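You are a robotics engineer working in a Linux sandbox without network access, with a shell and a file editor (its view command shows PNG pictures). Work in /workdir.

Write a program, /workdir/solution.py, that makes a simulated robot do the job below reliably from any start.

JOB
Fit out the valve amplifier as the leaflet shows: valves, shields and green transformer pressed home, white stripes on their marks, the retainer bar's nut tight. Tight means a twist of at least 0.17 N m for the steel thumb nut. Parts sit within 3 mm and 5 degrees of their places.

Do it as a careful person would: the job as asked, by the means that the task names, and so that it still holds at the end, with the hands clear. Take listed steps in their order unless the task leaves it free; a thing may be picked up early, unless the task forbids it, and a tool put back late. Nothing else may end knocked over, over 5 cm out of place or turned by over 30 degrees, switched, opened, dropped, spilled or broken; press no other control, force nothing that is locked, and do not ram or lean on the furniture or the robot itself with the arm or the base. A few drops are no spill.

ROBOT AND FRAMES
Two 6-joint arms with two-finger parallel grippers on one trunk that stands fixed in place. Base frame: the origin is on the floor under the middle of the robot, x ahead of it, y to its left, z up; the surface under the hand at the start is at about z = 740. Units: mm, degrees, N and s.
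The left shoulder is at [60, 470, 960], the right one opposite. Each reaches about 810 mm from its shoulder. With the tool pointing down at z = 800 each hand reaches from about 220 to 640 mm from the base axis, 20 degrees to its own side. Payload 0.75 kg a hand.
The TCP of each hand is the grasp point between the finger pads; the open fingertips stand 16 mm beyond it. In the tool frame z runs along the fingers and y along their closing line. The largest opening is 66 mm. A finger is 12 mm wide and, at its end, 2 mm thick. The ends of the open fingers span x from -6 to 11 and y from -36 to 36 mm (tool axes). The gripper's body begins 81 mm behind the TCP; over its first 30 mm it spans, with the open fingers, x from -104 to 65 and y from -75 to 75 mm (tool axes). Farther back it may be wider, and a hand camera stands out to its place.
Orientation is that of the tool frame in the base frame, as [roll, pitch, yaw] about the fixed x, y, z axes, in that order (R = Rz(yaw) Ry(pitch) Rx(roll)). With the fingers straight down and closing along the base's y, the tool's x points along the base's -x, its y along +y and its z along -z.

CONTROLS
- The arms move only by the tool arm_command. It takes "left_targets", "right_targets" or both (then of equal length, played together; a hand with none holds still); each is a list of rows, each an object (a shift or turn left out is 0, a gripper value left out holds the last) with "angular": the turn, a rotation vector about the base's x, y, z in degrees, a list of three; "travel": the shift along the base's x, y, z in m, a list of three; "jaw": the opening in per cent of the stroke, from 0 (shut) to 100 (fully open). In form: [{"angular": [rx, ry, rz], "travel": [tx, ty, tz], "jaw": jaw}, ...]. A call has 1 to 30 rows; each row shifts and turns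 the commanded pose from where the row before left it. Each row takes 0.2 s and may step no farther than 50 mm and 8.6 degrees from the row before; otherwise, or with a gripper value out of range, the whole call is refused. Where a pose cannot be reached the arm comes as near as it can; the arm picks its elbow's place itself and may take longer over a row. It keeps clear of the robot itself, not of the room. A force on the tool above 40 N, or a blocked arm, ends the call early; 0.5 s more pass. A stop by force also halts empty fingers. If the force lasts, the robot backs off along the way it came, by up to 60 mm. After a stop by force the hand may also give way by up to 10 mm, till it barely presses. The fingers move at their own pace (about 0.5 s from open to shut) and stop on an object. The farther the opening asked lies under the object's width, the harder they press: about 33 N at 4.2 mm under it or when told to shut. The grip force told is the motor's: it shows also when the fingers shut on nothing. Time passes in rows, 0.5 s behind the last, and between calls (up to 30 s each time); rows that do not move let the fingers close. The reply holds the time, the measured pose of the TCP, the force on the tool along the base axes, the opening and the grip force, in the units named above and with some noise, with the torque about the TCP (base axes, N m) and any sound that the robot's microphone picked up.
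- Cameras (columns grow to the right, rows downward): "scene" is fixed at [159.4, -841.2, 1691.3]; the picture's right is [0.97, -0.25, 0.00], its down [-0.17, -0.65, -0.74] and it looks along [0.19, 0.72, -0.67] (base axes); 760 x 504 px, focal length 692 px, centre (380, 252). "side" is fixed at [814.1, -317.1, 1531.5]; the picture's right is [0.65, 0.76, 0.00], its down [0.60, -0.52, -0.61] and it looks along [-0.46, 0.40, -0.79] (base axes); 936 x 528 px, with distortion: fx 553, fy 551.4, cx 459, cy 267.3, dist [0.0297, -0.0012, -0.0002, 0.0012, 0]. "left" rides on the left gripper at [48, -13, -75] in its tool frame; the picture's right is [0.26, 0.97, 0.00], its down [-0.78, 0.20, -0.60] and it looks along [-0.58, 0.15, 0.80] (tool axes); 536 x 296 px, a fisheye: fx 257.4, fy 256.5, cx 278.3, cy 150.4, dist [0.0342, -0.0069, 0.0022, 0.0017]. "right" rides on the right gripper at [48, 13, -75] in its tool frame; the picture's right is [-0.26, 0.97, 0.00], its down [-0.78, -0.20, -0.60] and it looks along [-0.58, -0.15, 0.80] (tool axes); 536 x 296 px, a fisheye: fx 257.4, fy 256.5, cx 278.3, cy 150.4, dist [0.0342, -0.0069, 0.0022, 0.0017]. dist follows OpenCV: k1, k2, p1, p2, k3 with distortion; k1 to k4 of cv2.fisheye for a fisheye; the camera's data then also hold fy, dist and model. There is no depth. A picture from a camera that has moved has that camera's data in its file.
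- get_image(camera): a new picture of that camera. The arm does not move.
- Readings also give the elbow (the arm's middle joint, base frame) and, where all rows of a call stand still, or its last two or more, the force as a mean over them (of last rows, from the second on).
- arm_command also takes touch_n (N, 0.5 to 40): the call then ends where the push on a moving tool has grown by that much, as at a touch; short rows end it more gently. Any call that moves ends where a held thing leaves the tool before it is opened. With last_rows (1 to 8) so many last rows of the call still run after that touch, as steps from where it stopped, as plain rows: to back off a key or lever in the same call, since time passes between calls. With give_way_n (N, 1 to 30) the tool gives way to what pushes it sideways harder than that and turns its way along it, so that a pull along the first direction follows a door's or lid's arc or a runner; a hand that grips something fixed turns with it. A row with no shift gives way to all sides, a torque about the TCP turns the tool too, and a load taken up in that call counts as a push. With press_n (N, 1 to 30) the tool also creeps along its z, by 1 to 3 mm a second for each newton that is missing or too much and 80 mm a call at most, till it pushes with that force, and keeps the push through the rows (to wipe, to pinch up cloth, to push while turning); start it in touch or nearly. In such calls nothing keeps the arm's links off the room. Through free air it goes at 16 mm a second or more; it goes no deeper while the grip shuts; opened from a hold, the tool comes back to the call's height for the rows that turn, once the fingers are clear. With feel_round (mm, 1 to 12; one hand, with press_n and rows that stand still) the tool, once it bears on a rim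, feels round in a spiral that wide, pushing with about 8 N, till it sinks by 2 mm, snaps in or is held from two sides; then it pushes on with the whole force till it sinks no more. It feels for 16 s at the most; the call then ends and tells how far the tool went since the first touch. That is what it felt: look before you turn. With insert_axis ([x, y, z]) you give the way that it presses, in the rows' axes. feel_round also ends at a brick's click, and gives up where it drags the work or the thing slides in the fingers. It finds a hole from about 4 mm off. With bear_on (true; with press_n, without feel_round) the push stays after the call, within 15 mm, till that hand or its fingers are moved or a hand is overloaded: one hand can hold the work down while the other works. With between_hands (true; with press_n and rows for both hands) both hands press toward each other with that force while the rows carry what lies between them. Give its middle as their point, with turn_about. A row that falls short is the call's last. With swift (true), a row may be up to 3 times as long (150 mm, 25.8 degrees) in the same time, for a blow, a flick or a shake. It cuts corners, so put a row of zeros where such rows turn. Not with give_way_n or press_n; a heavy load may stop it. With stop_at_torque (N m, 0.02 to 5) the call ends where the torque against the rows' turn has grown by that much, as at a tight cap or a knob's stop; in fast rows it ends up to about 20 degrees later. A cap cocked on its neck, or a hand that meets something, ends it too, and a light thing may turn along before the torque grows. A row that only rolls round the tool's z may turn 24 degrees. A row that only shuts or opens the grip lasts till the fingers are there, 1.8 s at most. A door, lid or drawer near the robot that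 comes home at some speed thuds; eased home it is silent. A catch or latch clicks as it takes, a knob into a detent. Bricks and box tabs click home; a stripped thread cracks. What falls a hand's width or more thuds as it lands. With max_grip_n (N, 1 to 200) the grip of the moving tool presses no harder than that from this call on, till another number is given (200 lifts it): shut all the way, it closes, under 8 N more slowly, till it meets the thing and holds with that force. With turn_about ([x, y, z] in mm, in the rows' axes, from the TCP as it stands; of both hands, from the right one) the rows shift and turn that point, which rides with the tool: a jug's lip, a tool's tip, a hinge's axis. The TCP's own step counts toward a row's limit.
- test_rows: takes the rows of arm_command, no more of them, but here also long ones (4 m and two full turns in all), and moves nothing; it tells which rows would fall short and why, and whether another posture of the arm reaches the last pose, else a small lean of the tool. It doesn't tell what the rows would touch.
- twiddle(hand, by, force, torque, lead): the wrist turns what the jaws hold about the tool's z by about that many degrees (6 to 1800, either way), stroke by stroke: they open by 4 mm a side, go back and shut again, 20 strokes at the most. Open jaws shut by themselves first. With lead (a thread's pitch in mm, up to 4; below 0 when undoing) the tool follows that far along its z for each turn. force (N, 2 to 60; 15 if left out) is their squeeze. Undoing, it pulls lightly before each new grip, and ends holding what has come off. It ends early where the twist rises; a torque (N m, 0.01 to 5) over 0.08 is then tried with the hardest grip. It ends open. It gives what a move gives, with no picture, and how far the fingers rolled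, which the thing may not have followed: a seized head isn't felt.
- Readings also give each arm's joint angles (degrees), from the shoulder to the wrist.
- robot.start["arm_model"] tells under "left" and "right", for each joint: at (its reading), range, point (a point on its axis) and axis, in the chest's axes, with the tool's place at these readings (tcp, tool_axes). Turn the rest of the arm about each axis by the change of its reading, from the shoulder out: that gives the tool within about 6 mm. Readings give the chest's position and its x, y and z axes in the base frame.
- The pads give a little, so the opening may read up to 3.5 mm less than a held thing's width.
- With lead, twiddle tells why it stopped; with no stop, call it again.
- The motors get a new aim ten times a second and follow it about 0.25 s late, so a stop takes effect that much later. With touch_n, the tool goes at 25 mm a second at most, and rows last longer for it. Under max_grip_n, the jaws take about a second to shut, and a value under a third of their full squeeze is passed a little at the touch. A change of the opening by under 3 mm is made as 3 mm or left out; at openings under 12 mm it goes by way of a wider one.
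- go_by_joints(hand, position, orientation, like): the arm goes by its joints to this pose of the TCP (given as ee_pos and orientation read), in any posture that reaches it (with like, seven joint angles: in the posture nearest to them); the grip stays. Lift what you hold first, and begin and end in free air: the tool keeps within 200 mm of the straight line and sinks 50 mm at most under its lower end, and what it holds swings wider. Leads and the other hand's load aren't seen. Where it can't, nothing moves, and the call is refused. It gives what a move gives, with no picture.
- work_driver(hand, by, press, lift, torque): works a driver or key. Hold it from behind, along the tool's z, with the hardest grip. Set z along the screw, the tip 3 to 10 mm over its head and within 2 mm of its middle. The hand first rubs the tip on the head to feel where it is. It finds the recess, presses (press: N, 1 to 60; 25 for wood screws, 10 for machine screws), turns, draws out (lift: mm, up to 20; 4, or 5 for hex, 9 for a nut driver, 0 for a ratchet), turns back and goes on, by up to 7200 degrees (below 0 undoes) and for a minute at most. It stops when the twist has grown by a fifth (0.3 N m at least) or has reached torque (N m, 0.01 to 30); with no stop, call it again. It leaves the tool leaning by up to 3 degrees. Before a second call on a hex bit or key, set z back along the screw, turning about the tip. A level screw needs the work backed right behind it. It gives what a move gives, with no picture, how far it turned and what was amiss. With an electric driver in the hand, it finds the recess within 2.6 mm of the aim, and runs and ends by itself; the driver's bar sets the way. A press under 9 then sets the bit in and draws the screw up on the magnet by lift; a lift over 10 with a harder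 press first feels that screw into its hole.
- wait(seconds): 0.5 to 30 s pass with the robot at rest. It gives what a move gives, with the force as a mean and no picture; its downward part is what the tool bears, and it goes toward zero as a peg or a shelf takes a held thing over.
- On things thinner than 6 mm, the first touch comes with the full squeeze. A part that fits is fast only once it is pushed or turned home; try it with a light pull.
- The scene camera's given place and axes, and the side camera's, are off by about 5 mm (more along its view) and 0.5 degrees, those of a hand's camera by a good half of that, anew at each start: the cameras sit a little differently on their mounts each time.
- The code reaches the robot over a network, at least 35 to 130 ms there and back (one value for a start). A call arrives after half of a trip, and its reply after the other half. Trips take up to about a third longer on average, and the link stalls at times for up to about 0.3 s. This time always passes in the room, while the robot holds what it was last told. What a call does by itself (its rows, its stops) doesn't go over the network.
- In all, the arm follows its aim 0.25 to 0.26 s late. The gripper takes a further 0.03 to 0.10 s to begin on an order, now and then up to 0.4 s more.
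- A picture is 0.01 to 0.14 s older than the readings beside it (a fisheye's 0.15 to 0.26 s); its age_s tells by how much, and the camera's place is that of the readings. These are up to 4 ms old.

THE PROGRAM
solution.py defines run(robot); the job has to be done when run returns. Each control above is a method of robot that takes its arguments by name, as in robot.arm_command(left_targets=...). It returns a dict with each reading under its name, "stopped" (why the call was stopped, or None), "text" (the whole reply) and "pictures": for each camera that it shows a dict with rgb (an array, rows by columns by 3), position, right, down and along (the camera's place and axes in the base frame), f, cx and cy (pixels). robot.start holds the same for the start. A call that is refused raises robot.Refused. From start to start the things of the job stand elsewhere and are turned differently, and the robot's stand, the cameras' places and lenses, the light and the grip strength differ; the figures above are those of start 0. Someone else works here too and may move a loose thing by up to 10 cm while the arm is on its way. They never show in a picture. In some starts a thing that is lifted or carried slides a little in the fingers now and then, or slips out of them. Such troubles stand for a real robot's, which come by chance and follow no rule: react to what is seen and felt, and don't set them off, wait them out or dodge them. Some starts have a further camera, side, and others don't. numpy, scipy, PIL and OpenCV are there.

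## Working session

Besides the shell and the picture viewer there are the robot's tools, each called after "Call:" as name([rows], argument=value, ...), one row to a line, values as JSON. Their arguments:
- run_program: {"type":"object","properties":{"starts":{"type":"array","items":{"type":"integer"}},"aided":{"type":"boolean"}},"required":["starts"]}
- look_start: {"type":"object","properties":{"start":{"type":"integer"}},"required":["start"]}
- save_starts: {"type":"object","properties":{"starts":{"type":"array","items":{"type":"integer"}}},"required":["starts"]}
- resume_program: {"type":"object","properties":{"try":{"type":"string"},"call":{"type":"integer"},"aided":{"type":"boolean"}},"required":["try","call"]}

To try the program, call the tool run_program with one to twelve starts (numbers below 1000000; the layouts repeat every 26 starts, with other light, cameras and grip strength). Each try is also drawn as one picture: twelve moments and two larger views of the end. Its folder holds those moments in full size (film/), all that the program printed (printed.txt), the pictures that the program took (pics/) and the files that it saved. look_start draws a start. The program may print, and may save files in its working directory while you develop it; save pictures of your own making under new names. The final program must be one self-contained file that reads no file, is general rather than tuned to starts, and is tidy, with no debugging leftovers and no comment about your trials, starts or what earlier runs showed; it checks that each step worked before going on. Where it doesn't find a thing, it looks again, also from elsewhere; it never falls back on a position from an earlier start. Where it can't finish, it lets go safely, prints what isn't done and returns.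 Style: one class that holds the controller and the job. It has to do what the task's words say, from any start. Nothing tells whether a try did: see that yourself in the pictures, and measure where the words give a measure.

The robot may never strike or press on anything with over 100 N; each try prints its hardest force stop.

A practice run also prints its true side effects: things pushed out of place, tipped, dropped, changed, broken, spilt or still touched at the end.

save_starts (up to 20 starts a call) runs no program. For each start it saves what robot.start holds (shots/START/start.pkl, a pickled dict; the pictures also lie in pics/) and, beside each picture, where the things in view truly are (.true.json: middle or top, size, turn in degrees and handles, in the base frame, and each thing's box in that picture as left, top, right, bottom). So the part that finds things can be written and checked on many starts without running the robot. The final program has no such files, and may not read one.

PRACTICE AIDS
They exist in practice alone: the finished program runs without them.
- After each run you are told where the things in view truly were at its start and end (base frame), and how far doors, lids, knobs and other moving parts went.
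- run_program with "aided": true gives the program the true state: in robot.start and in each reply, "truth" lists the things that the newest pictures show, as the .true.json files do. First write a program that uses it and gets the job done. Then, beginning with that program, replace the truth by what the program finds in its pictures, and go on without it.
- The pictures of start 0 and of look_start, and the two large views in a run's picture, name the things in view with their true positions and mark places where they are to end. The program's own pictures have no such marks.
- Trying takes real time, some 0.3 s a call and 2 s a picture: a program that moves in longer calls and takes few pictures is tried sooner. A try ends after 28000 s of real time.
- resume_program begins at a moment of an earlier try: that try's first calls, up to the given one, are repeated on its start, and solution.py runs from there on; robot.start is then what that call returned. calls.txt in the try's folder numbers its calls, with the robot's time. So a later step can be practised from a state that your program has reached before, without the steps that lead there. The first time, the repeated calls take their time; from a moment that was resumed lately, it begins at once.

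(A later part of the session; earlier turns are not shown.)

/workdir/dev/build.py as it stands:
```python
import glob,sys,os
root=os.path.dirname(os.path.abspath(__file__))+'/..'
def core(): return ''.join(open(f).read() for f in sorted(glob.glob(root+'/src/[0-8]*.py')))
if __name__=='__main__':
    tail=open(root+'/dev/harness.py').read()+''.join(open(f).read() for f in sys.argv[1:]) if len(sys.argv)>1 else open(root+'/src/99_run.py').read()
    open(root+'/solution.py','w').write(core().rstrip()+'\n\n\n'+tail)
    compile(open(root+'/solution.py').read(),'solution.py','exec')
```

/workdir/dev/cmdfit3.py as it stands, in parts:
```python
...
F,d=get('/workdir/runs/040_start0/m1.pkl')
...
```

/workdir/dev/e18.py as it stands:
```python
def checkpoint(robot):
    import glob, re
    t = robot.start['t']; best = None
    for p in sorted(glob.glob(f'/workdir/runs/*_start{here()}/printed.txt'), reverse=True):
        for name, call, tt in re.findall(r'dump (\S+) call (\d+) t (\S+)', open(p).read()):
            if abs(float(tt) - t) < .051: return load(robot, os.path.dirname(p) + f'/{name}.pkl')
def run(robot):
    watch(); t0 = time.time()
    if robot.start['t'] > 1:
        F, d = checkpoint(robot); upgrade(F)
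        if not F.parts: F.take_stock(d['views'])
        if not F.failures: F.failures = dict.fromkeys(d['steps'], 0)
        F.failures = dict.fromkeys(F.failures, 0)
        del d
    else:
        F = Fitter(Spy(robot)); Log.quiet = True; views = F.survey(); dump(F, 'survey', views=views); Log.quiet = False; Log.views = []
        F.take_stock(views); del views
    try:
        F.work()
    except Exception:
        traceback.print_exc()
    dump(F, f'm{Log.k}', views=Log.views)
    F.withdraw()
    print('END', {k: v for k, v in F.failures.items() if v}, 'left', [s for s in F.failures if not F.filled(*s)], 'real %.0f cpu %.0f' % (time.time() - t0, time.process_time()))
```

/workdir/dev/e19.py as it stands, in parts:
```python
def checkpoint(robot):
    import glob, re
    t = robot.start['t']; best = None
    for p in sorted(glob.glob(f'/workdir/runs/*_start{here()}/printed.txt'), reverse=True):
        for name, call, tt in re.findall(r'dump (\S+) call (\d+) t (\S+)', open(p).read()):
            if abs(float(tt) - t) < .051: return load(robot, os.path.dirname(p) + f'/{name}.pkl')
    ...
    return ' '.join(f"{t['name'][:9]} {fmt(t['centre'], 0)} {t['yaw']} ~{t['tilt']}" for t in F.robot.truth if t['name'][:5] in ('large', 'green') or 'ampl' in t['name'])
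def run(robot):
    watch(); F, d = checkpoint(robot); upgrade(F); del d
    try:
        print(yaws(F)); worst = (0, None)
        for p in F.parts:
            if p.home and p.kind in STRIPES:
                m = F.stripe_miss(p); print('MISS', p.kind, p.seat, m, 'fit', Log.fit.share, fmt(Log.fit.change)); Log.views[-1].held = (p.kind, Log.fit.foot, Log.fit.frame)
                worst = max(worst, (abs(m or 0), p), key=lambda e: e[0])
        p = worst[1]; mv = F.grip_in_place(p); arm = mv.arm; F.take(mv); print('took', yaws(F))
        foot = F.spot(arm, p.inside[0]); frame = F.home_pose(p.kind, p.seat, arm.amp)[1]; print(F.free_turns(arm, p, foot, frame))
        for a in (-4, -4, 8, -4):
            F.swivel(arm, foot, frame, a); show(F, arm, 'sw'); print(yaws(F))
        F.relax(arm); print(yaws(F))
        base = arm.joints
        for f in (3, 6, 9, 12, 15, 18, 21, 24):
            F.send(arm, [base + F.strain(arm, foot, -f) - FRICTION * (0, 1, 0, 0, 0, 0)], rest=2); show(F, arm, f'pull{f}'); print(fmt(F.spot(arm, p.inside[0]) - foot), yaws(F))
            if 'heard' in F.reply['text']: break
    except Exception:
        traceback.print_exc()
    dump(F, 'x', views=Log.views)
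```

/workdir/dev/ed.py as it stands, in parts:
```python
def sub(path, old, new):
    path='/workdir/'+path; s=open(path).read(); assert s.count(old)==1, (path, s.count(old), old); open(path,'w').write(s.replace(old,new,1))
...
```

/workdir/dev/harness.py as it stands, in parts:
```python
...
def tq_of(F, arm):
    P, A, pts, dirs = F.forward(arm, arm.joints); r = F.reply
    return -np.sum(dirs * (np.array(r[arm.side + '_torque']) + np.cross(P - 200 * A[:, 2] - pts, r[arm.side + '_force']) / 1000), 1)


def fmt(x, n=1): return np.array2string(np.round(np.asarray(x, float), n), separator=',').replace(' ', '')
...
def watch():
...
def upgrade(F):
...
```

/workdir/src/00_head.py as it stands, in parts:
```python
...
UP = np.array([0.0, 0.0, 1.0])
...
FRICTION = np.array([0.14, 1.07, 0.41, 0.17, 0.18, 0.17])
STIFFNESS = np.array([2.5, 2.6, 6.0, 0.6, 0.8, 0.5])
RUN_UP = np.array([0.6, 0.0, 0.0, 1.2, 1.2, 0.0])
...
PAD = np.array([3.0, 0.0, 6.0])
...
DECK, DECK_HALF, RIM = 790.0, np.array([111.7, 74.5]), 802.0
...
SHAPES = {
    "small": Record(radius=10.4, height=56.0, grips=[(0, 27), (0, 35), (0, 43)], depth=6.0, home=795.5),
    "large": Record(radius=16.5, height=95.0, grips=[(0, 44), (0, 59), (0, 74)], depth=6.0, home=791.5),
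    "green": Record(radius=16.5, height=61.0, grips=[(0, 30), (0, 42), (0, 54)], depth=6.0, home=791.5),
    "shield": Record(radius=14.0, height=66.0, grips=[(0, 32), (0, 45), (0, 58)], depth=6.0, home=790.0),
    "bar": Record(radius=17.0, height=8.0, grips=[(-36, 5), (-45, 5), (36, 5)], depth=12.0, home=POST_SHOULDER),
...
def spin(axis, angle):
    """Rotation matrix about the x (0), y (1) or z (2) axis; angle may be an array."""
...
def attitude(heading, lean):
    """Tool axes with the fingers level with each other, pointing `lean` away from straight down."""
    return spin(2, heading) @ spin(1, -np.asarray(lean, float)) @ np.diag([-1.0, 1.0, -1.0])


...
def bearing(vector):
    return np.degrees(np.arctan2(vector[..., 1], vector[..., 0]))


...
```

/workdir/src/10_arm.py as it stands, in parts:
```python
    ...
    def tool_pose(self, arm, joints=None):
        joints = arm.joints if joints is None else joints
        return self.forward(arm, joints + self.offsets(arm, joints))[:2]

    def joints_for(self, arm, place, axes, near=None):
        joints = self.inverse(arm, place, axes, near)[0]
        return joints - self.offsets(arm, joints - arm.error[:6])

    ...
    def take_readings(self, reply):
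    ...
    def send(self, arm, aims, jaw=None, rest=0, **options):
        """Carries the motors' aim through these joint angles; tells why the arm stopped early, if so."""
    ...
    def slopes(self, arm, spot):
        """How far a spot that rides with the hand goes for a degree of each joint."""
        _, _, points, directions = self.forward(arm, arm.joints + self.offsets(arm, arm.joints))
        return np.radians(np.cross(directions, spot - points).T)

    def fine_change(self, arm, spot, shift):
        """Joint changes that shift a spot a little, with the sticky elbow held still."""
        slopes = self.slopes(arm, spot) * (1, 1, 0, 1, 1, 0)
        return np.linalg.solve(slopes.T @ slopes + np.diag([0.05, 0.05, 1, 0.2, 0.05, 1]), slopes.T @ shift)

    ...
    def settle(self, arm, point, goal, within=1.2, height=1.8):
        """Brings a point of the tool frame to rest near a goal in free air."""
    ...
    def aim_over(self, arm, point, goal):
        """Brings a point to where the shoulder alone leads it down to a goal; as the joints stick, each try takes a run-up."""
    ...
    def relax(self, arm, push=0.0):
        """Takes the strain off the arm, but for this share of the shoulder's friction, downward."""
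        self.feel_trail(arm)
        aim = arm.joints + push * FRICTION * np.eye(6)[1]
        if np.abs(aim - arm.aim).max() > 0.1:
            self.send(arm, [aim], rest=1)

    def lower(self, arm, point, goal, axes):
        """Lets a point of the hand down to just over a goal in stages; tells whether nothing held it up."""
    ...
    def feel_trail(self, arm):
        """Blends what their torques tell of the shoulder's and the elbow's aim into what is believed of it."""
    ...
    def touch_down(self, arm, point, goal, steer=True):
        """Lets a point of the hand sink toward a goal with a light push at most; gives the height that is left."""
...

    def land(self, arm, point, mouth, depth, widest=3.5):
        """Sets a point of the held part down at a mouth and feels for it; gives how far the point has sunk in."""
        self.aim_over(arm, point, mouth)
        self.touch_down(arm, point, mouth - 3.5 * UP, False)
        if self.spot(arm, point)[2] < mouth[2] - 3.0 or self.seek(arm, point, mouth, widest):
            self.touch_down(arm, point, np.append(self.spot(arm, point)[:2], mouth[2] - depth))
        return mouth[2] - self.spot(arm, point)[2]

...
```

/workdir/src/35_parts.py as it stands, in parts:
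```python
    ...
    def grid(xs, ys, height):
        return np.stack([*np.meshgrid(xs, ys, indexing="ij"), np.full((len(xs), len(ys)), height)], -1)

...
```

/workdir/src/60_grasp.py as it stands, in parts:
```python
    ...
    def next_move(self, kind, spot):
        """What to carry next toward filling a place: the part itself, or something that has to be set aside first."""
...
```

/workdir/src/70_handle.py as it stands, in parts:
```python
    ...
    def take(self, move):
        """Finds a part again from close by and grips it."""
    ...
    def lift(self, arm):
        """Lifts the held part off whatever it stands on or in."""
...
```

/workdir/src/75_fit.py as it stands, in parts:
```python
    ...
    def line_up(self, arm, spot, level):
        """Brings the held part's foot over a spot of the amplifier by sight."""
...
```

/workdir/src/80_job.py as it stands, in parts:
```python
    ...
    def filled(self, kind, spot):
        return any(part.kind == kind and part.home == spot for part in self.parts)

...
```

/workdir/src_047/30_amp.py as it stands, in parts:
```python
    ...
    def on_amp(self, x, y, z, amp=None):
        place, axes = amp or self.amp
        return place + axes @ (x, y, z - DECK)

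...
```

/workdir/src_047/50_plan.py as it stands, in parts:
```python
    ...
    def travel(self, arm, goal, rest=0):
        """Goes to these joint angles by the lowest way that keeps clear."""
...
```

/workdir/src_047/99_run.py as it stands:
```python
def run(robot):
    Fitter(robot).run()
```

```bash
cd /workdir/dev; export PYTHONPATH=$PYTHONPATH:.; cat > /tmp/p.py <<'E'
from ed import *
sub('src/10_arm.py','''    def land(self''','''    def hop(self, arm, point, goal):
        """Lifts a point off a rim and sets it down lightly again, on the likeliest spot not yet tried; tells whether it dropped."""
        cells, level = goal + self.grid(*[np.arange(-2.4, 2.5, 0.3)] * 2, 0.0), self.spot(arm, point)[2]
        chance = np.exp(-0.5 * np.sum((cells - goal) ** 2, axis=-1))
        for _ in range(20):
            here = self.spot(arm, point)
            chance *= 1.0 - 0.9 * np.exp(-np.sum((cells - here)[..., :2] ** 2, axis=-1) / 0.3)
            self.target = target = cells.reshape(-1, 3)[ndimage.gaussian_filter(chance, 1.0).argmax()]
            change = self.fine_change(arm, here, (target - here) * (1, 1, 0))
            shifted = arm.joints + change + np.sign(change) * FRICTION * (RUN_UP > 0)
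            stride = np.eye(6)[1] * (FRICTION[1] - 3.0 / self.slopes(arm, here)[2, 1])
            self.feel_trail(arm)
            self.send(arm, [arm.joints - stride] * 2 + [shifted - stride] * 2 + [shifted + stride], rest=2)
            if self.spot(arm, point)[2] < level - 1.5:
                return True
        return False

    def land(self''')
E
python3 /tmp/p.py
python3 - <<'E'
s=open('e18.py').read()
head=s[:s.index('def run(robot)')]
open('e19.py','w').write(head+'''
def run(robot):
    watch(); F, d = checkpoint(robot); upgrade(F); del d
    spot = next(s for k, s in F.failures if k == 'shield' and not F.filled(k, s))
    move = F.next_move('shield', spot); arm = move.arm; F.take(move); F.lift(arm)
    part, shoulder = arm.holds, SHAPES["small"].home + SHAPES["small"].height - 5.5
    F.line_up(arm, spot, shoulder + 3.0)
    point, axes, rim = part.inside[0], F.tool_pose(arm)[1], F.on_amp(*spot, RIM, arm.amp)
    F.aim_over(arm, point, F.on_amp(*spot, shoulder, arm.amp))
    F.touch_down(arm, point, F.on_amp(*spot, shoulder - 2.0, arm.amp), False); F.lower(arm, point, rim + 2.0 * UP, axes)
    R = spin(2, bearing(axes[:, 1]) - 90); F.target = None
    def tr(o):
        keep = (arm.joints, F.reply); F.take_readings(o)
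        print('      ', F.robot.n, 'foot', fmt((F.spot(arm, point) - rim) @ R), 'tq', fmt(tq_of(F, arm) / STIFFNESS, 2), 'target', F.target is not None and fmt((F.target - rim) @ R)); arm.joints, F.reply = keep
    F.robot.trace = tr; rng = np.random.default_rng(1)
    for k in range(9):
        goal = rim + np.append(rng.normal(0, .6, 2), 0); print('TRIAL', fmt((goal - rim) @ R)); F.target = None
        F.settle(arm, point, goal + 3.5 * UP, 0.6, 1.5)
        if F.touch_down(arm, point, goal - 4.0 * UP, False) > 0.9: print('HOP', F.hop(arm, point, goal))
        if F.spot(arm, point)[2] < rim[2] - 1: F.touch_down(arm, point, np.append(F.spot(arm, point)[:2], rim[2] - 5), False); inn = F.spot(arm, point); print('IN', fmt((inn - rim) @ R))
        F.target = None; F.move(arm, np.append(F.spot(arm, point)[:2], rim[2] + 3.5) - axes @ point, axes, 3.0, rest=2)
    for way in (R[:, 1], -R[:, 1], R[:, 0], -R[:, 0]):
        F.settle(arm, point, np.append(inn[:2], rim[2] + 5), 0.6, 1.5); F.relax(arm); base, here = arm.joints, F.spot(arm, point); print('WAY', fmt(way @ R))
        for d in np.arange(1.5, 7.1, 0.5):
            ch = F.fine_change(arm, here, way * d); F.send(arm, [base + ch + np.sign(ch) * FRICTION * (RUN_UP > 0)], rest=1)
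            if 'pop' in F.reply['text']: break
        print('d', d); F.send(arm, [base], rest=2)
''')
E
python3 build.py e19.py
```

```text
(no output)
```

Call:
resume_program(try="048_start43", call=416, aided=true)

```text
start 43: the program ran to its end; ended at 1021 s after 228 calls; force stops 0; side effects: va shield0 is still touched; picture: runs/049_start43/film.png
truly, at the start (base frame, mm): valve amplifier middle [473.0, 109.0, 822.0], turned -174.0 degrees; retainer bar middle [307.0, -128.0, 756.0], turned -90.0 degrees; large valve middle [458.0, -164.0, 798.0], turned -121.0 degrees; large valve middle [441.0, -33.0, 787.0], turned 54.0 degrees; small valve middle [582.0, -27.0, 768.0], turned 15.0 degrees; small valve middle [530.0, -227.0, 752.0], turned 7.0 degrees; small valve middle [276.0, -202.0, 768.0], turned 148.0 degrees; green transformer middle [257.0, -64.0, 770.0], turned -90.0 degrees; valve shield middle [298.0, 24.0, 773.0], turned 148.0 degrees; valve shield middle [287.0, 90.0, 773.0], turned 113.0 degrees; valve shield middle [314.0, 158.0, 773.0], turned 152.0 degrees; steel thumb nut middle [305.0, -35.0, 747.0], turned -117.0 degrees; wooden rest middle [307.0, -128.0, 746.0], turned 0.0 degrees; valve rack middle [456.0, -134.0, 751.0], turned -86.0 degrees; orange block middle [410.0, 263.0, 765.0], turned -94.0 degrees; short cream block middle [330.0, 263.0, 752.0], turned -90.0 degrees
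truly, at the end (base frame, mm): valve amplifier middle [472.0, 109.0, 822.0], turned -173.0 degrees; retainer bar middle [307.0, -128.0, 756.0], turned -90.0 degrees; large valve middle [403.0, 61.0, 840.0], turned -173.0 degrees; large valve middle [477.0, 70.0, 840.0], turned -172.0 degrees; small valve middle [493.0, 154.0, 826.0], turned 69.0 degrees; small valve middle [545.0, 160.0, 824.0], turned -53.0 degrees; small valve middle [442.0, 148.0, 824.0], turned -131.0 degrees; green transformer middle [388.0, 142.0, 823.0], turned -173.0 degrees; valve shield middle [490.0, 154.0, 841.0], turned -63.0 degrees; valve shield middle [287.0, 90.0, 773.0], turned 113.0 degrees; valve shield middle [442.0, 148.0, 823.0], turned 161.0 degrees; steel thumb nut middle [305.0, -35.0, 747.0], turned -117.0 degrees; orange block middle [490.0, 263.0, 765.0], turned -88.0 degrees; tall brown block middle [570.0, 263.0, 790.0], turned -86.0 degrees; orange block middle [410.0, 263.0, 765.0], turned -94.0 degrees; tall brown block middle [490.0, 337.0, 790.0], turned -97.0 degrees
[-1.4,2.1,4.4] tq [-0.33,-0.08,-0.18,0.07,0.39,0.12] target False
       616 foot [-1.3,2.,4.6] tq [-0.26,-0.23,-0.19,0.06,0.37,0.] target False
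       617 foot [-1.1,2.1,4.9] tq [-0.31,-0.36,0.06,-0.29,-0.35,-0.01] target False
       618 foot [-1.1,2.1,4.9] tq [-0.46,-0.28,0.07,-0.22,-0.36,-0.03] target False
       619 foot [-1.,2.,5.] tq [-0.56,-0.17,-0.1,-0.24,-0.27,-0.01] target False
       620 foot [-0.9,1.8,5.1] tq [-0.56,-0.02,-0.08,-0.2,-0.31,0.] target False
       621 foot [-0.8,1.7,5.2] tq [-0.4,-0.2,-0.11,-0.2,-0.27,0.02] target False
       622 foot [-0.7,1.5,5.4] tq [-0.45,0.17,-0.11,-0.07,-0.33,0.05] target False
       623 foot [-0.7,1.2,5.5] tq [-0.67,0.05,-0.11,-0.02,-0.24,0.04] target False
       624 foot [-0.6,1.1,5.6] tq [-0.86,0.11,-0.06,-0.13,-0.2,0.01] target False
       625 foot [-0.5,1.1,5.6] tq [-0.78,0.11,-0.06,-0.03,-0.17,0.1] target False
       626 foot [-0.5,1.1,5.7] tq [-1.,-0.02,-0.08,-0.04,-0.14,0.02] target False
d 7.0
       627 foot [-0.8,1.2,5.6] tq [0.03,-0.04,0.23,-0.17,0.15,-0.01] target False
       628 foot [-1.3,2.2,4.2] tq [0.06,-0.46,0.22,-0.2,0.07,-0.06] target False
       629 foot [-1.4,2.3,4.3] tq [0.01,-0.13,-0.06,-0.01,0.08,-0.03] target False
       630 foot [-1.5,2.2,4.4] tq [0.12,-0.35,-0.08,-0.06,0.16,-0.11] target False
  #630 settle(3) MISS [-0.3,0.9,-0.6]
       631 foot [-1.5,2.2,4.4] tq [0.11,-0.24,0.18,0.03,-0.12,-0.02] target False
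WAY [-1.,-0.,0.]
       632 foot [-3.5,2.8,4.4] tq [0.2,-0.23,-0.12,0.11,0.54,0.06] target False
       633 foot [-3.5,2.8,4.6] tq [0.37,-0.12,-0.09,0.06,0.44,0.03] target False
       634 foot [-3.5,2.7,4.8] tq [0.04,-0.37,-0.11,0.13,0.48,0.07] target False
       635 foot [-3.7,2.6,4.9] tq [0.25,-0.35,0.03,0.07,0.17,0.07] target False
       636 foot [-3.8,2.6,4.9] tq [0.35,-0.42,-0.01,0.03,0.44,-0.01] target False
       637 foot [-4.,2.7,5.4] tq [0.28,-0.12,-0.24,0.03,0.58,-0.13] target False
       638 foot [-4.1,2.7,5.7] tq [0.32,-0.04,-0.17,-0.02,0.54,-0.09] target False
       639 foot [-4.2,2.6,5.9] tq [0.36,-0.11,-0.16,0.01,0.53,-0.1] target False
       640 foot [-4.2,2.6,6.1] tq [0.52,-0.31,-0.16,0.04,0.44,-0.09] target False
       641 foot [-4.2,2.5,6.3] tq [0.58,0.01,0.05,-0.02,0.23,0.] target False
       642 foot [-4.4,2.5,6.4] tq [0.61,-0.29,-0.08,-0.02,0.53,-0.12] target False
       643 foot [-4.4,2.5,6.4] tq [0.37,-0.44,0.03,-0.09,0.34,-0.09] target False
d 7.0
       644 foot [-3.7,2.4,6.6] tq [-0.26,-0.04,-0.27,0.,0.02,0.02] target False
```

```bash
cd /workdir; cut -c1-130 runs/049_start43/printed.txt | grep -v "settle\|inspect" | sed 's/ target False//' | head -230
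```

```text
  #416 next_move(0) ==== shield (-26.0, -41.0): shield at [298.,24.,739.] left merit 9.1 lean 5 head -111 h 32 aside None t 694
  #419 confirm(0) v0 score 1.17 moved [-0.6,0.6,0.9] z 739.9 tilt [-0.2,-0.3]
  #426 confirm(0) v1 score 1.15 moved [-0.,0.3,0.2] z 740.1 tilt [-0.3,-0.5]
  #433 sight_again(0) fit 0.87 share 0.94 n 34 off [0.3,0.8,-1.6] [0.6,-0.2,-0.3] | true-est (tool x,y,z) [-0.3,-1.,-0.6] tilt 1 e
  #435 sight_again(0) fit 0.83 share 0.83 n 55 off [0.3,1.2,-2.4] [0.8,-0.5,-0.5] | true-est (tool x,y,z) [-0.9,-0.4,-1.3] tilt 1 
  #439 aim_over(3) [-0.,-0.6,3.5]
  #441 touch_down(2) [-2.3,-0.6,-3.4]
TRIAL [0.4,0.3,0.]
       444 foot [-0.6,1.,2.6] tq [-0.42,1.11,0.15,-0.2,-0.32,0.01]
       445 foot [0.6,1.1,2.] tq [-0.48,1.47,0.33,-0.07,-0.14,0.1]
       446 foot [0.6,1.,2.] tq [-0.36,1.57,0.47,-0.2,-0.39,0.04]
       447 foot [0.7,1.1,2.] tq [-0.44,1.72,0.15,0.13,0.4,-0.02]
  #447 touch_down(2) [-0.1,0.8,6.]
   HEARD 448 ['heard: pop']
       448 foot [0.6,-2.2,3.5] tq [0.02,0.83,-0.18,0.12,-0.28,0.01] target [0.3,0.1,0.]
   SUSPECTS [('small', (-26.0, -41.0))]
       449 foot [2.,-0.2,3.8] tq [-0.19,0.87,-0.02,-0.01,-0.17,-0.05] target [0.3,0.1,0.]
       450 foot [1.2,-1.7,2.6] tq [-0.02,0.69,0.02,-0.11,-0.32,-0.07] target [0.3,0.1,0.]
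       451 foot [1.5,-1.7,1.7] tq [-0.13,1.56,0.31,-0.18,-0.59,-0.02] target [0.3,0.1,0.]
       452 foot [1.5,-1.7,1.7] tq [0.14,1.43,-0.03,-0.13,0.02,-0.03] target [0.3,0.1,0.]
       453 foot [1.5,-1.8,1.7] tq [0.19,1.49,0.45,-0.12,-0.61,0.07] target [0.3,0.1,0.]
       454 foot [1.4,-1.7,1.7] tq [0.27,1.59,0.08,0.12,0.15,-0.] target [0.3,0.1,0.]
       455 foot [0.2,0.4,-0.9] tq [0.08,0.83,-0.23,0.03,0.28,-0.05] target [0.3,0.1,0.]
HOP True
       456 foot [0.6,-0.5,1.] tq [-0.08,-1.39,-0.44,0.15,0.23,0.03]
TRIAL [-0.2,-0.8,0.]
       457 foot [1.,-1.,2.5] tq [0.11,-1.32,-0.2,0.06,0.03,0.08]
       458 foot [1.,-1.5,3.] tq [-0.06,-1.57,-0.27,0.07,0.01,0.1]
       459 foot [0.1,-1.1,3.8] tq [0.3,-1.12,-0.24,0.06,0.3,0.05]
       460 foot [-0.1,-1.1,3.7] tq [0.1,0.52,0.09,-0.11,-0.31,-0.01]
       461 foot [-0.7,-1.2,2.2] tq [0.25,2.11,0.1,0.01,0.18,0.03]
       462 foot [-0.7,-1.1,2.2] tq [0.03,1.38,-0.06,-0.05,0.37,-0.04]
       463 foot [-0.7,-1.2,2.2] tq [0.06,1.81,0.25,-0.02,-0.15,-0.04]
  #463 touch_down(4) [-0.3,-0.6,6.2]
       464 foot [-0.1,-1.4,4.] tq [-0.15,0.94,0.11,-0.09,-0.31,-0.03] target [-0.,-0.5,0.]
       465 foot [0.5,0.5,2.1] tq [-0.12,0.55,-0.29,-0.14,0.37,-0.09] target [0.1,-0.3,0.]
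       466 foot [-1.3,-1.,2.8] tq [-0.01,0.66,0.24,-0.16,-0.39,-0.01] target [-0.,-0.5,0.]
       467 foot [-0.,0.,1.8] tq [-0.02,0.78,0.21,-0.08,-0.34,-0.04] target [-0.,-0.5,0.]
       468 foot [0.9,-1.8,1.6] tq [-0.12,2.02,0.02,0.04,0.1,-0.1] target [0.5,-0.8,0.]
       469 foot [-0.8,-0.5,2.2] tq [0.15,0.89,0.24,-0.03,-0.34,-0.06] target [0.5,-0.8,0.]
       470 foot [0.1,-0.,0.3] tq [-0.1,0.59,0.14,-0.09,-0.34,-0.03] target [0.5,-0.8,0.]
HOP True
       471 foot [0.,0.1,-0.3] tq [0.35,-1.7,0.18,-0.17,-0.21,-0.13]
TRIAL [0.6,-0.,0.]
       472 foot [0.1,0.1,-0.3] tq [-0.08,-1.73,0.24,-0.13,-0.11,-0.07]
       473 foot [-0.2,0.3,-0.2] tq [-0.03,-2.05,-0.09,0.13,0.8,0.07]
       474 foot [-0.2,0.3,0.1] tq [-0.43,-2.,-0.18,0.15,0.73,-0.04]
       475 foot [-0.3,0.5,0.2] tq [-0.15,-1.98,-0.25,-0.08,0.91,-0.15]
       476 foot [-0.3,0.5,0.5] tq [-0.28,-1.63,-0.07,-0.11,0.82,-0.14]
       477 foot [-0.8,0.8,-0.8] tq [-0.13,1.27,0.27,-0.29,0.25,-0.19]
       478 foot [-1.1,0.7,-3.4] tq [-0.29,1.34,0.35,0.08,0.68,-0.03]
       479 foot [-1.4,0.9,-4.9] tq [-0.33,1.29,0.31,-0.32,0.15,-0.23]
  #479 touch_down(3) [-2.2,-0.1,-0.9]
  #479 touch_down(0) [0.,0.,0.1]
IN [-1.4,0.9,-4.9]
       480 foot [-1.3,1.1,-4.2] tq [-0.13,-2.3,0.21,-0.23,-0.15,-0.14]
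TRIAL [-0.1,0.5,0.]
       481 foot [-1.7,1.2,-3.2] tq [-0.34,-2.55,-0.27,0.1,1.02,-0.01]
       482 foot [-2.4,3.8,2.5] tq [-0.48,-1.13,-0.07,-0.18,0.8,-0.17]
       483 foot [-2.1,3.6,2.9] tq [-0.58,-0.76,-0.24,-0.21,0.56,-0.03]
       484 foot [0.7,1.8,2.5] tq [-0.36,-0.9,0.16,-0.23,-0.33,-0.05]
       485 foot [0.8,1.9,2.6] tq [-0.34,-0.81,-0.01,-0.13,-0.2,-0.01]
       486 foot [1.2,1.9,2.] tq [-0.34,1.75,0.22,-0.32,-0.35,-0.08]
       487 foot [2.2,1.5,1.4] tq [-0.16,1.86,0.24,-0.07,-0.37,-0.08]
  #487 touch_down(2) [1.6,2.,5.4]
       488 foot [1.7,1.4,1.3] tq [-0.05,1.05,0.16,-0.16,-0.34,-0.03] target [-0.1,0.5,0.]
       489 foot [1.6,0.9,0.4] tq [-0.1,1.05,0.14,-0.26,-0.41,-0.1] target [-0.1,0.5,0.]
       490 foot [1.3,1.2,1.] tq [-0.23,1.39,0.07,-0.05,-0.09,-0.03] target [-0.1,0.5,0.]
       491 foot [2.2,1.,0.6] tq [-0.25,1.23,0.32,-0.23,-0.42,-0.1] target [-0.1,0.5,0.]
       492 foot [2.,2.,1.2] tq [-0.05,1.24,0.25,0.03,-0.22,-0.05] target [-0.1,0.5,0.]
       493 foot [1.8,0.9,0.4] tq [-0.16,1.16,0.22,-0.2,-0.35,0.03] target [-0.1,0.5,0.]
       494 foot [2.,1.5,0.8] tq [-0.08,1.65,0.27,0.04,-0.28,0.02] target [-0.1,0.5,0.]
       495 foot [1.9,1.7,1.1] tq [-0.17,0.82,0.21,0.12,-0.15,-0.04] target [-0.1,0.5,0.]
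       496 foot [2.,0.9,0.5] tq [-0.12,1.25,0.39,-0.15,-0.36,-0.09] target [-0.1,0.5,0.]
       497 foot [1.5,1.2,0.9] tq [-0.04,1.45,0.02,-0.07,0.26,-0.04] target [-0.1,0.5,0.]
       498 foot [1.4,1.3,0.9] tq [-0.26,1.14,0.13,0.03,-0.03,-0.12] target [-0.1,0.5,0.]
       499 foot [1.1,1.2,-1.9] tq [-0.01,1.2,0.09,-0.16,0.01,-0.04] target [-0.1,0.5,0.]
HOP True
       500 foot [1.1,1.2,-3.3] tq [-0.03,1.17,0.1,0.12,-0.21,-0.03] target [-0.1,0.5,0.]
       501 foot [0.8,1.,-5.2] tq [-0.37,1.25,0.38,0.09,-0.3,-0.04] target [-0.1,0.5,0.]
  #501 touch_down(2) [-0.1,-0.3,-0.2]
IN [0.8,1.,-5.2]
       502 foot [1.,1.2,-3.6] tq [-0.42,-2.25,0.14,-0.23,-0.13,-0.24]
TRIAL [0.3,0.1,0.]
       503 foot [1.2,1.,-0.6] tq [-0.04,-1.99,-0.33,-0.13,0.63,-0.15]
       504 foot [1.4,2.5,2.5] tq [-0.08,-1.25,-0.11,-0.09,0.45,-0.04]
       505 foot [1.6,0.7,2.8] tq [-0.12,-1.,0.05,-0.1,-0.39,-0.09]
       506 foot [0.1,0.2,2.9] tq [0.4,-0.89,-0.03,-0.16,-0.06,-0.03]
       507 foot [-0.1,-0.5,2.7] tq [-0.03,1.63,0.36,0.22,-0.26,0.03]
       508 foot [-0.,-0.7,2.4] tq [-0.19,2.17,0.33,-0.06,0.2,-0.02]
  #508 touch_down(2) [0.1,-0.8,6.4]
       509 foot [1.4,2.2,2.1] tq [-0.16,0.71,-0.26,0.12,0.42,0.] target [0.4,0.3,0.]
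       510 foot [-0.5,0.8,2.8] tq [0.2,1.58,0.25,-0.12,-0.4,-0.09] target [0.4,0.3,0.]
       511 foot [1.1,1.,1.5] tq [-0.11,1.02,0.08,-0.05,-0.33,0.08] target [0.7,0.2,0.]
       512 foot [0.8,1.,1.9] tq [0.3,1.05,0.02,0.13,-0.02,0.02] target [0.5,-0.1,0.]
       513 foot [0.7,0.4,0.4] tq [0.18,0.75,0.25,-0.04,-0.32,-0.04] target [0.5,-0.1,0.]
HOP True
       514 foot [0.8,0.8,-1.8] tq [0.,-2.12,0.17,0.19,-0.13,-0.11]
TRIAL [0.2,0.3,0.]
       515 foot [0.6,0.9,1.4] tq [0.4,-1.67,-0.34,0.03,0.59,-0.08]
       516 foot [0.6,1.,1.7] tq [0.46,-1.77,0.06,-0.05,-0.18,-0.11]
       517 foot [0.1,0.8,-0.8] tq [0.24,1.11,0.06,-0.07,0.14,-0.14]
       518 foot [0.,0.7,-3.2] tq [0.37,0.83,0.37,-0.08,-0.16,-0.13]
       519 foot [-0.,0.7,-4.2] tq [0.33,1.21,0.33,-0.03,0.09,-0.1]
  #519 touch_down(3) [-0.4,0.3,-0.2]
       520 foot [-0.3,0.9,-6.1] tq [0.24,1.12,0.24,-0.07,0.63,-0.17]
  #520 touch_down(1) [-0.3,0.1,-1.1]
IN [-0.3,0.9,-6.1]
       521 foot [-0.8,1.1,-6.] tq [0.16,-2.58,-0.06,0.11,0.92,-0.11]
TRIAL [-0.4,0.1,0.]
       522 foot [-1.8,1.5,-0.3] tq [0.27,-2.01,-0.3,0.05,0.91,-0.05]
       523 foot [-1.8,1.4,0.1] tq [0.09,-1.8,0.02,0.16,-0.13,-0.04]
       524 foot [-1.9,1.4,0.4] tq [-0.06,-1.34,-0.02,0.07,0.19,-0.05]
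       525 foot [-1.9,1.4,0.6] tq [-0.04,-1.8,0.1,-0.14,-0.17,-0.09]
       526 foot [-1.9,1.3,0.8] tq [-0.45,-1.5,0.03,-0.03,-0.15,-0.08]
       527 foot [-1.8,1.6,-3.4] tq [-0.25,0.99,0.31,-0.11,-0.17,-0.07]
       528 foot [-1.6,1.3,-6.1] tq [-0.21,0.88,0.39,-0.22,-0.12,-0.14]
  #528 touch_down(2) [-1.6,0.5,-2.1]
  #528 touch_down(0) [0.,0.,-1.1]
IN [-1.6,1.3,-6.1]
       529 foot [-1.7,1.6,-4.1] tq [-0.03,-2.43,0.07,-0.21,0.47,-0.09]
TRIAL [-0.1,0.5,0.]
       530 foot [-1.9,1.6,0.2] tq [-0.31,-1.6,-0.25,0.09,0.69,-0.03]
       531 foot [-2.,1.4,0.8] tq [-0.5,-1.44,-0.29,0.09,0.65,-0.11]
       532 foot [-1.8,1.6,1.7] tq [-0.47,-1.02,-0.04,0.03,0.41,0.07]
       533 foot [-1.4,1.8,2.1] tq [-0.55,-0.96,0.,-0.28,0.03,-0.03]
       534 foot [0.2,1.9,2.3] tq [-0.49,-1.31,-0.07,-0.07,-0.37,0.06]
       535 foot [1.1,1.4,1.9] tq [-0.58,1.31,0.37,-0.18,-0.46,0.05]
       536 foot [1.7,1.4,1.7] tq [-0.28,2.26,0.16,-0.2,0.43,-0.08]
  #536 touch_down(2) [1.1,1.7,5.7]
       537 foot [1.2,0.5,2.3] tq [-0.05,0.69,0.03,-0.13,-0.3,-0.1] target [-0.1,0.5,0.]
       538 foot [1.4,1.5,1.8] tq [-0.2,0.89,0.25,-0.01,-0.41,0.04] target [-0.1,0.5,0.]
       539 foot [1.5,1.3,1.7] tq [-0.16,1.6,0.11,-0.22,-0.46,0.07] target [-0.1,0.5,0.]
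       540 foot [1.7,0.5,1.6] tq [-0.14,1.38,0.26,-0.15,-0.56,-0.02] target [-0.1,0.5,0.]
       541 foot [1.1,2.2,1.9] tq [-0.47,1.11,0.05,-0.16,0.01,-0.06] target [-0.1,0.5,0.]
       542 foot [1.4,1.4,2.] tq [-0.34,0.62,0.11,-0.15,-0.39,-0.06] target [-0.1,0.5,0.]
       543 foot [1.3,1.1,1.5] tq [-0.13,1.36,0.03,-0.02,0.47,0.01] target [-0.1,0.5,0.]
       544 foot [1.1,1.8,1.6] tq [-0.09,1.68,0.12,-0.07,-0.07,-0.01] target [-0.1,0.5,0.]
       545 foot [1.5,0.7,1.3] tq [-0.21,1.67,0.37,-0.35,-0.47,-0.05] target [-0.1,0.5,0.]
       546 foot [1.4,1.3,1.4] tq [-0.27,1.32,0.29,-0.23,-0.36,-0.03] target [-0.1,0.5,0.]
       547 foot [1.6,1.,1.4] tq [-0.33,1.42,-0.11,-0.14,0.21,-0.03] target [-0.1,0.5,0.]
       548 foot [1.2,1.7,1.5] tq [-0.09,1.14,-0.13,-0.27,0.45,0.02] target [-0.1,0.5,0.]
       549 foot [1.1,1.8,1.5] tq [-0.13,1.34,-0.1,0.08,0.41,0.02] target [-0.1,0.5,0.]
       550 foot [1.,2.1,2.] tq [-0.27,1.7,0.58,-0.19,-0.37,0.05] target [-0.1,0.5,0.]
       551 foot [1.3,1.5,2.1] tq [-0.13,0.72,0.14,-0.19,-0.38,-0.01] target [-0.1,0.5,0.]
       552 foot [1.6,0.7,1.2] tq [-0.,1.38,0.37,-0.27,-0.4,0.02] target [-0.1,0.5,0.]
       553 foot [1.3,1.7,1.5] tq [-0.22,0.99,0.18,-0.3,0.04,-0.07] target [-0.1,0.5,0.]
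       554 foot [1.6,0.9,1.1] tq [-0.25,1.6,0.27,-0.2,-0.48,0.03] target [-0.1,0.5,0.]
       555 foot [1.5,1.,1.1] tq [-0.18,1.48,0.24,-0.37,-0.05,-0.05] target [-0.1,0.5,0.]
       556 foot [1.3,1.,1.2] tq [-0.3,1.32,-0.03,0.08,0.28,0.04] target [-0.1,0.5,0.]
HOP False
       557 foot [1.7,1.8,1.5] tq [-0.16,-1.21,0.19,-0.21,-0.14,-0.02]
TRIAL [-0.1,-0.2,0.]
       558 foot [1.3,2.6,2.] tq [-0.21,-1.44,-0.08,-0.18,0.35,-0.06]
       559 foot [1.3,2.5,2.4] tq [-0.08,-1.28,-0.09,-0.13,0.09,0.]
       560 foot [1.4,-0.7,4.3] tq [-0.04,-1.34,0.19,-0.14,-0.42,-0.01]
       561 foot [-0.3,0.7,4.9] tq [0.25,-1.39,-0.13,-0.15,0.35,-0.05]
       562 foot [-1.8,0.9,3.3] tq [-0.2,0.74,0.,0.15,0.01,-0.06]
       563 foot [-1.3,1.4,2.2] tq [-0.22,1.5,-0.06,0.15,0.4,-0.03]
       564 foot [-1.3,1.4,2.2] tq [-0.08,1.65,0.21,0.16,0.07,0.05]
       565 foot [-1.2,1.3,2.2] tq [-0.09,1.85,0.05,0.06,0.35,-0.02]
  #565 touch_down(4) [-1.8,0.8,6.2]
       566 foot [0.4,0.7,2.8] tq [-0.05,0.65,0.26,-0.12,-0.39,-0.07] target [-0.1,-0.2,0.]
       567 foot [-0.2,-1.2,2.] tq [-0.01,1.45,-0.14,0.11,0.22,-0.01] target [-0.2,-0.4,0.]
       568 foot [0.8,0.7,1.5] tq [0.,0.86,0.07,-0.16,-0.14,-0.16] target [-0.1,-0.2,0.]
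       569 foot [0.1,-1.1,1.9] tq [-0.09,1.34,0.22,0.06,-0.43,0.04] target [-0.1,-0.2,0.]
       570 foot [-0.5,-0.7,2.] tq [-0.18,0.97,0.29,0.12,-0.36,0.03] target [-0.3,-0.,0.]
       571 foot [0.2,1.3,1.] tq [-0.19,1.46,-0.07,-0.01,0.36,-0.03] target [-0.6,0.1,0.]
       572 foot [-0.4,-1.1,1.7] tq [0.25,1.48,0.21,-0.04,-0.23,-0.02] target [-0.6,0.1,0.]
       573 foot [-0.4,0.8,-0.3] tq [-0.06,0.72,0.13,0.1,-0.29,0.06] target [-0.6,0.1,0.]
HOP True
       574 foot [-0.1,0.9,-0.2] tq [-0.11,-1.63,0.04,0.12,-0.26,-0.05]
       575 foot [-0.4,1.,-0.] tq [0.41,-2.62,0.16,0.18,-0.,-0.09]
       576 foot [-1.7,1.7,-0.] tq [0.43,-2.84,0.21,0.12,0.09,-0.17]
       577 foot [-3.7,3.3,2.2] tq [0.03,-1.3,-0.1,-0.07,0.8,-0.07]
       578 foot [-3.7,3.3,4.] tq [0.11,-0.82,-0.21,-0.21,0.59,-0.18]
       579 foot [-3.1,2.9,4.1] tq [-0.06,-0.71,-0.01,-0.18,0.01,-0.12]
       580 foot [-3.6,3.1,4.2] tq [0.03,-0.06,0.22,0.08,-0.04,0.01]
WAY [0.,1.,0.]
       581 foot [-3.6,3.3,4.2] tq [-0.26,-0.25,0.22,-0.07,0.41,-0.05]
       582 foot [-3.6,3.3,4.2] tq [-0.2,-0.64,0.37,-0.05,-0.12,0.06]
       583 foot [-3.7,3.5,4.1] tq [-0.18,-0.61,0.35,-0.06,-0.07,0.01]
       584 foot [-3.8,3.5,4.] tq [-0.28,-0.5,0.06,0.03,1.04,-0.03]
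       585 foot [-3.8,3.5,4.3] tq [-0.11,-0.55,0.06,0.15,1.,-0.02]
       586 foot [-3.8,3.5,4.5] tq [-0.07,-0.5,0.1,0.07,0.98,0.]
       587 foot [-3.8,3.6,4.6] tq [-0.32,-0.69,0.21,0.12,0.53,-0.05]
       588 foot [-3.9,3.6,4.6] tq [-0.49,-0.86,0.37,0.07,0.27,-0.06]
       589 foot [-4.,3.6,5.1] tq [-0.29,-0.67,0.02,-0.03,1.18,-0.03]
       590 foot [-4.,3.6,5.3] tq [-0.31,-0.5,0.08,0.03,1.11,-0.02]
       591 foot [-4.,3.6,5.6] tq [-0.4,-0.68,0.05,-0.09,1.07,-0.03]
       592 foot [-4.,3.5,5.6] tq [-0.22,-1.05,0.37,-0.05,0.28,-0.01]
d 7.0
       593 foot [-3.7,3.3,4.2] tq [0.07,-0.29,0.14,0.13,-0.03,-0.01]
       594 foot [-3.3,2.3,4.5] tq [-0.23,-0.23,0.13,0.01,-0.38,0.08]
       595 foot [-2.4,1.6,4.4] tq [-0.24,0.03,0.09,-0.1,-0.37,-0.08]
       596 foot [-2.4,1.7,4.3] tq [-0.09,-0.34,-0.03,0.,0.14,-0.02]
WAY [-0.,-1.,0.]
       597 foot [-1.8,0.1,3.7] tq [0.23,-0.32,0.21,0.12,-0.36,0.14]
       598 foot [-2.,0.,3.6] tq [-0.05,0.1,0.11,0.15,-0.24,0.16]
       599 foot [-2.1,0.,3.6] tq [0.1,-0.12,0.03,0.14,-0.21,0.06]
       600 foot [-2.7,-0.5,3.7] tq [0.19,-0.17,-0.19,0.11,0.11,0.07]
       601 foot [-2.8,-0.7,3.8] tq [0.1,0.08,-0.13,0.15,0.17,0.1]
       602 foot [-2.8,-0.8,4.1] tq [0.18,0.21,-0.24,0.,0.26,-0.02]
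       603 foot [-2.3,-1.,3.6] tq [0.18,0.2,0.22,0.07,-0.62,0.04]
       604 foot [-2.3,-1.,3.5] tq [0.15,-0.02,-0.07,0.12,-0.33,0.13]
       605 foot [-2.3,-1.,3.6] tq [0.1,0.25,-0.39,0.11,0.19,0.05]
       606 foot [-2.3,-1.3,3.6] tq [0.29,0.34,-0.16,0.16,-0.3,0.03]
       607 foot [-2.3,-1.3,3.6] tq [0.12,0.39,-0.14,0.13,-0.31,0.03]
       608 foot [-2.3,-1.3,3.8] tq [0.22,0.55,-0.38,0.14,0.17,0.08]
d 7.0
       609 foot [-2.5,0.5,4.] tq [-0.12,-0.05,0.06,0.14,0.31,0.05]
       610 foot [-2.2,2.9,4.] tq [-0.28,0.23,-0.22,0.14,0.41,0.1]
       611 foot [-1.3,2.4,4.3] tq [-0.12,0.25,-0.26,-0.15,-0.28,0.06]
       612 foot [-1.4,-0.2,3.6] tq [0.03,-0.11,-0.02,-0.05,0.06,-0.05]
       613 foot [-1.8,1.8,4.1] tq [-0.05,-1.5,-0.05,-0.08,0.38,0.06]
       614 foot [-1.7,2.,4.3] tq [-0.17,-0.22,0.08,-0.02,-0.07,-0.07]
WAY [1.,0.,0.]
       615 foot [-1.4,2.1,4.4] tq [-0.33,-0.08,-0.18,0.07,0.39,0.12]
       616 foot [-1.3,2.,4.6] tq [-0.26,-0.23,-0.19,0.06,0.37,0.]
       617 foot [-1.1,2.1,4.9] tq [-0.31,-0.36,0.06,-0.29,-0.35,-0.01]
       618 foot [-1.1,2.1,4.9] tq [-0.46,-0.28,0.07,-0.22,-0.36,-0.03]
       619 foot [-1.,2.,5.] tq [-0.56,-0.17,-0.1,-0.24,-0.27,-0.01]
       620 foot [-0.9,1.8,5.1] tq [-0.56,-0.02,-0.08,-0.2,-0.31,0.]
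       621 foot [-0.8,1.7,5.2] tq [-0.4,-0.2,-0.11,-0.2,-0.27,0.02]
       622 foot [-0.7,1.5,5.4] tq [-0.45,0.17,-0.11,-0.07,-0.33,0.05]
       623 foot [-0.7,1.2,5.5] tq [-0.67,0.05,-0.11,-0.02,-0.24,0.04]
       624 foot [-0.6,1.1,5.6] tq [-0.86,0.11,-0.06,-0.13,-0.2,0.01]
       625 foot [-0.5,1.1,5.6] tq [-0.78,0.11,-0.06,-0.03,-0.17,0.1]
       626 foot [-0.5,1.1,5.7] tq [-1.,-0.02,-0.08,-0.04,-0.14,0.02]
d 7.0
```

```bash
cd /workdir/dev; export PYTHONPATH=$PYTHONPATH:.; python3 - <<'E'
s=open('e18.py').read()
head=s[:s.index('def run(robot)')]
open('e19.py','w').write(head+'''
def run(robot):
    watch(); F, d = checkpoint(robot); upgrade(F); del d
    arm = F.arms['left']; A = attitude(-45., 10.); pt = PAD
    F.travel(arm, F.joints_for(arm, np.array([480., 150., 930.]), A)); F.move(arm, np.array([480., 150., 900.]), A, rest=2)
    for j, st in ((0, .04), (3, .08), (4, .08), (2, .15), (1, .3)):
        q0, a0 = arm.joints.copy(), arm.aim.copy(); print('joint', j, 'belief', fmt(arm.aim - arm.joints, 2), 'slope', fmt(F.slopes(arm, F.spot(arm))[:, j]))
        for k in [1] * 9 + [-1] * 14 + [1] * 5:
            F.send(arm, [arm.aim + np.eye(6)[j] * st * k])
            print('  aim %.2f' % (arm.aim - a0)[j], 'q', fmt(arm.joints - q0, 2), 'tq', fmt(tq_of(F, arm) / STIFFNESS, 2))
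    for k in range(8):
        F.send(arm, [arm.aim + np.eye(6)[1] * 2.5 * (-1) ** (k + 1)], rest=1); print('rev', fmt(arm.joints - q0, 2), fmt(F.spot(arm)))
''')
E
python3 build.py e19.py
```

```text
(no output)
```

Call:
resume_program(try="048_start43", call=416, aided=true)

```text
start 43: the program ran to its end; ended at 823 s after 150 calls; force stops 0; side effects: none; picture: runs/050_start43/film.png
truly, at the start (base frame, mm): valve amplifier middle [473.0, 109.0, 822.0], turned -174.0 degrees; retainer bar middle [307.0, -128.0, 756.0], turned -90.0 degrees; large valve middle [458.0, -164.0, 798.0], turned -121.0 degrees; large valve middle [441.0, -33.0, 787.0], turned 54.0 degrees; small valve middle [582.0, -27.0, 768.0], turned 15.0 degrees; small valve middle [530.0, -227.0, 752.0], turned 7.0 degrees; small valve middle [276.0, -202.0, 768.0], turned 148.0 degrees; green transformer middle [257.0, -64.0, 770.0], turned -90.0 degrees; valve shield middle [298.0, 24.0, 773.0], turned 148.0 degrees; valve shield middle [287.0, 90.0, 773.0], turned 113.0 degrees; valve shield middle [314.0, 158.0, 773.0], turned 152.0 degrees; steel thumb nut middle [305.0, -35.0, 747.0], turned -117.0 degrees; wooden rest middle [307.0, -128.0, 746.0], turned 0.0 degrees; valve rack middle [456.0, -134.0, 751.0], turned -86.0 degrees; orange block middle [410.0, 263.0, 765.0], turned -94.0 degrees; short cream block middle [330.0, 263.0, 752.0], turned -90.0 degrees
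truly, at the end (base frame, mm): valve amplifier middle [473.0, 109.0, 822.0], turned -174.0 degrees; retainer bar middle [307.0, -128.0, 756.0], turned -90.0 degrees; large valve middle [404.0, 61.0, 840.0], turned -173.0 degrees; large valve middle [477.0, 69.0, 840.0], turned -172.0 degrees; small valve middle [494.0, 153.0, 824.0], turned 34.0 degrees; small valve middle [546.0, 159.0, 824.0], turned -53.0 degrees; green transformer middle [389.0, 142.0, 823.0], turned -173.0 degrees; valve shield middle [298.0, 24.0, 773.0], turned 148.0 degrees; valve shield middle [287.0, 90.0, 773.0], turned 113.0 degrees; valve shield middle [442.0, 148.0, 823.0], turned 161.0 degrees; steel thumb nut middle [305.0, -35.0, 747.0], turned -117.0 degrees; orange block middle [490.0, 263.0, 765.0], turned -88.0 degrees; tall brown block middle [570.0, 263.0, 790.0], turned -86.0 degrees; orange block middle [410.0, 263.0, 765.0], turned -94.0 degrees; tall brown block middle [490.0, 337.0, 790.0], turned -97.0 degrees; teal block middle [410.0, 337.0, 777.0], turned -98.0 degrees
 q [-0.03,0.88,-0.01,0.23,0.27,-0.25] tq [-0.08,0.75,0.06,0.19,-0.38,0.09]
  aim 1.80 q [-0.02,1.32,-0.09,0.31,0.31,-0.37] tq [-0.14,0.79,-0.14,0.14,0.13,-0.03]
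  aim 2.10 q [-0.06,1.33,-0.07,0.32,0.29,-0.41] tq [-0.07,0.57,0.13,-0.13,-0.41,-0.15]
  aim 2.40 q [-0.01,1.81,-0.01,0.23,0.44,-0.34] tq [-0.11,0.68,-0.14,-0.06,0.37,-0.03]
  aim 2.70 q [-0.03,1.98,-0.07,0.22,0.42,-0.35] tq [0.03,0.65,0.04,-0.03,-0.39,-0.02]
  aim 2.40 q [-0.04,1.96,-0.01,0.22,0.39,-0.36] tq [-0.21,0.34,-0.17,-0.06,0.38,-0.01]
  aim 2.10 q [-0.02,2.,-0.27,0.08,0.89,-0.37] tq [-0.03,0.39,-0.18,-0.09,-0.24,-0.02]
  aim 1.80 q [-0.01,1.97,-0.29,-0.04,0.52,0.08] tq [0.12,0.05,0.16,-0.08,-0.38,-0.06]
  aim 1.50 q [-0.01,1.98,-0.28,-0.04,0.51,0.08] tq [0.02,0.03,-0.05,-0.12,0.39,-0.04]
  aim 1.20 q [-0.01,1.97,-0.29,-0.04,0.52,0.08] tq [0.01,-0.27,0.08,-0.03,0.09,-0.]
  aim 0.90 q [-0.05,1.94,-0.13,0.2,0.33,-0.06] tq [-0.14,-0.96,0.13,0.1,-0.08,-0.01]
  aim 0.60 q [-0.03,1.96,-0.18,0.08,0.44,0.01] tq [0.2,-1.02,0.06,-0.09,-0.14,-0.04]
  aim 0.30 q [-0.,1.84,-0.07,-0.02,0.35,0.08] tq [-0.03,-1.55,0.19,0.07,-0.38,0.06]
  aim 0.00 q [-0.05,1.82,-0.06,0.08,0.46,-0.01] tq [0.17,-1.29,-0.1,0.11,0.33,0.09]
  aim -0.30 q [-0.08,1.2,0.02,0.07,0.19,-0.03] tq [0.01,-1.23,0.23,-0.03,-0.26,-0.01]
  aim -0.60 q [-0.04,1.07,0.07,0.06,0.26,0.02] tq [-0.16,-1.34,-0.04,-0.08,0.36,0.02]
  aim -0.90 q [-0.03,0.7,0.03,0.29,0.4,0.03] tq [-0.28,-1.21,0.14,0.1,-0.35,0.02]
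  aim -1.20 q [-0.02,0.45,0.02,-0.01,0.43,0.08] tq [0.15,-1.32,0.07,-0.14,-0.18,-0.01]
  aim -1.50 q [-0.05,0.24,0.02,0.35,0.48,-0.11] tq [0.02,-1.45,-0.09,0.16,-0.14,0.]
  aim -1.20 q [-0.05,0.17,0.03,0.27,0.32,-0.07] tq [0.01,-0.85,-0.01,-0.11,0.3,-0.1]
  aim -0.90 q [-0.04,0.1,0.23,0.18,-0.02,-0.03] tq [0.16,-1.08,0.22,-0.08,-0.36,-0.03]
  aim -0.60 q [-0.03,0.11,0.14,0.14,0.36,0.01] tq [0.06,-0.39,-0.21,-0.07,0.32,-0.04]
  aim -0.30 q [-0.03,0.09,0.15,0.15,0.27,0.] tq [-0.15,-0.46,0.05,-0.03,-0.44,-0.04]
  aim 0.00 q [-0.05,0.1,0.22,-0.07,0.18,0.08] tq [0.21,0.02,-0.2,-0.08,0.33,-0.01]
rev [-0.02,-0.78,0.18,0.13,0.31,0.03] [477.1,153.6,892.8]
rev [-0.04,-0.49,0.01,0.,0.48,-0.03] [477.4,154.1,891.]
rev [-0.02,-0.83,-0.02,0.07,0.25,-0.04] [478.3,153.,894.4]
rev [-0.05,-0.56,-0.05,0.24,0.34,-0.05] [477.7,153.,892.1]
rev [-0.01,-0.64,-0.06,0.13,0.52,-0.05] [477.3,153.3,892.8]
rev [0.06,-0.55,-0.11,-0.,0.36,0.17] [477.7,152.7,892.3]
rev [0.06,-0.64,-0.05,-0.01,0.49,0.18] [477.2,153.1,892.7]
rev [0.06,-0.7,0.,0.05,0.1,0.04] [478.1,152.3,893.2]
```

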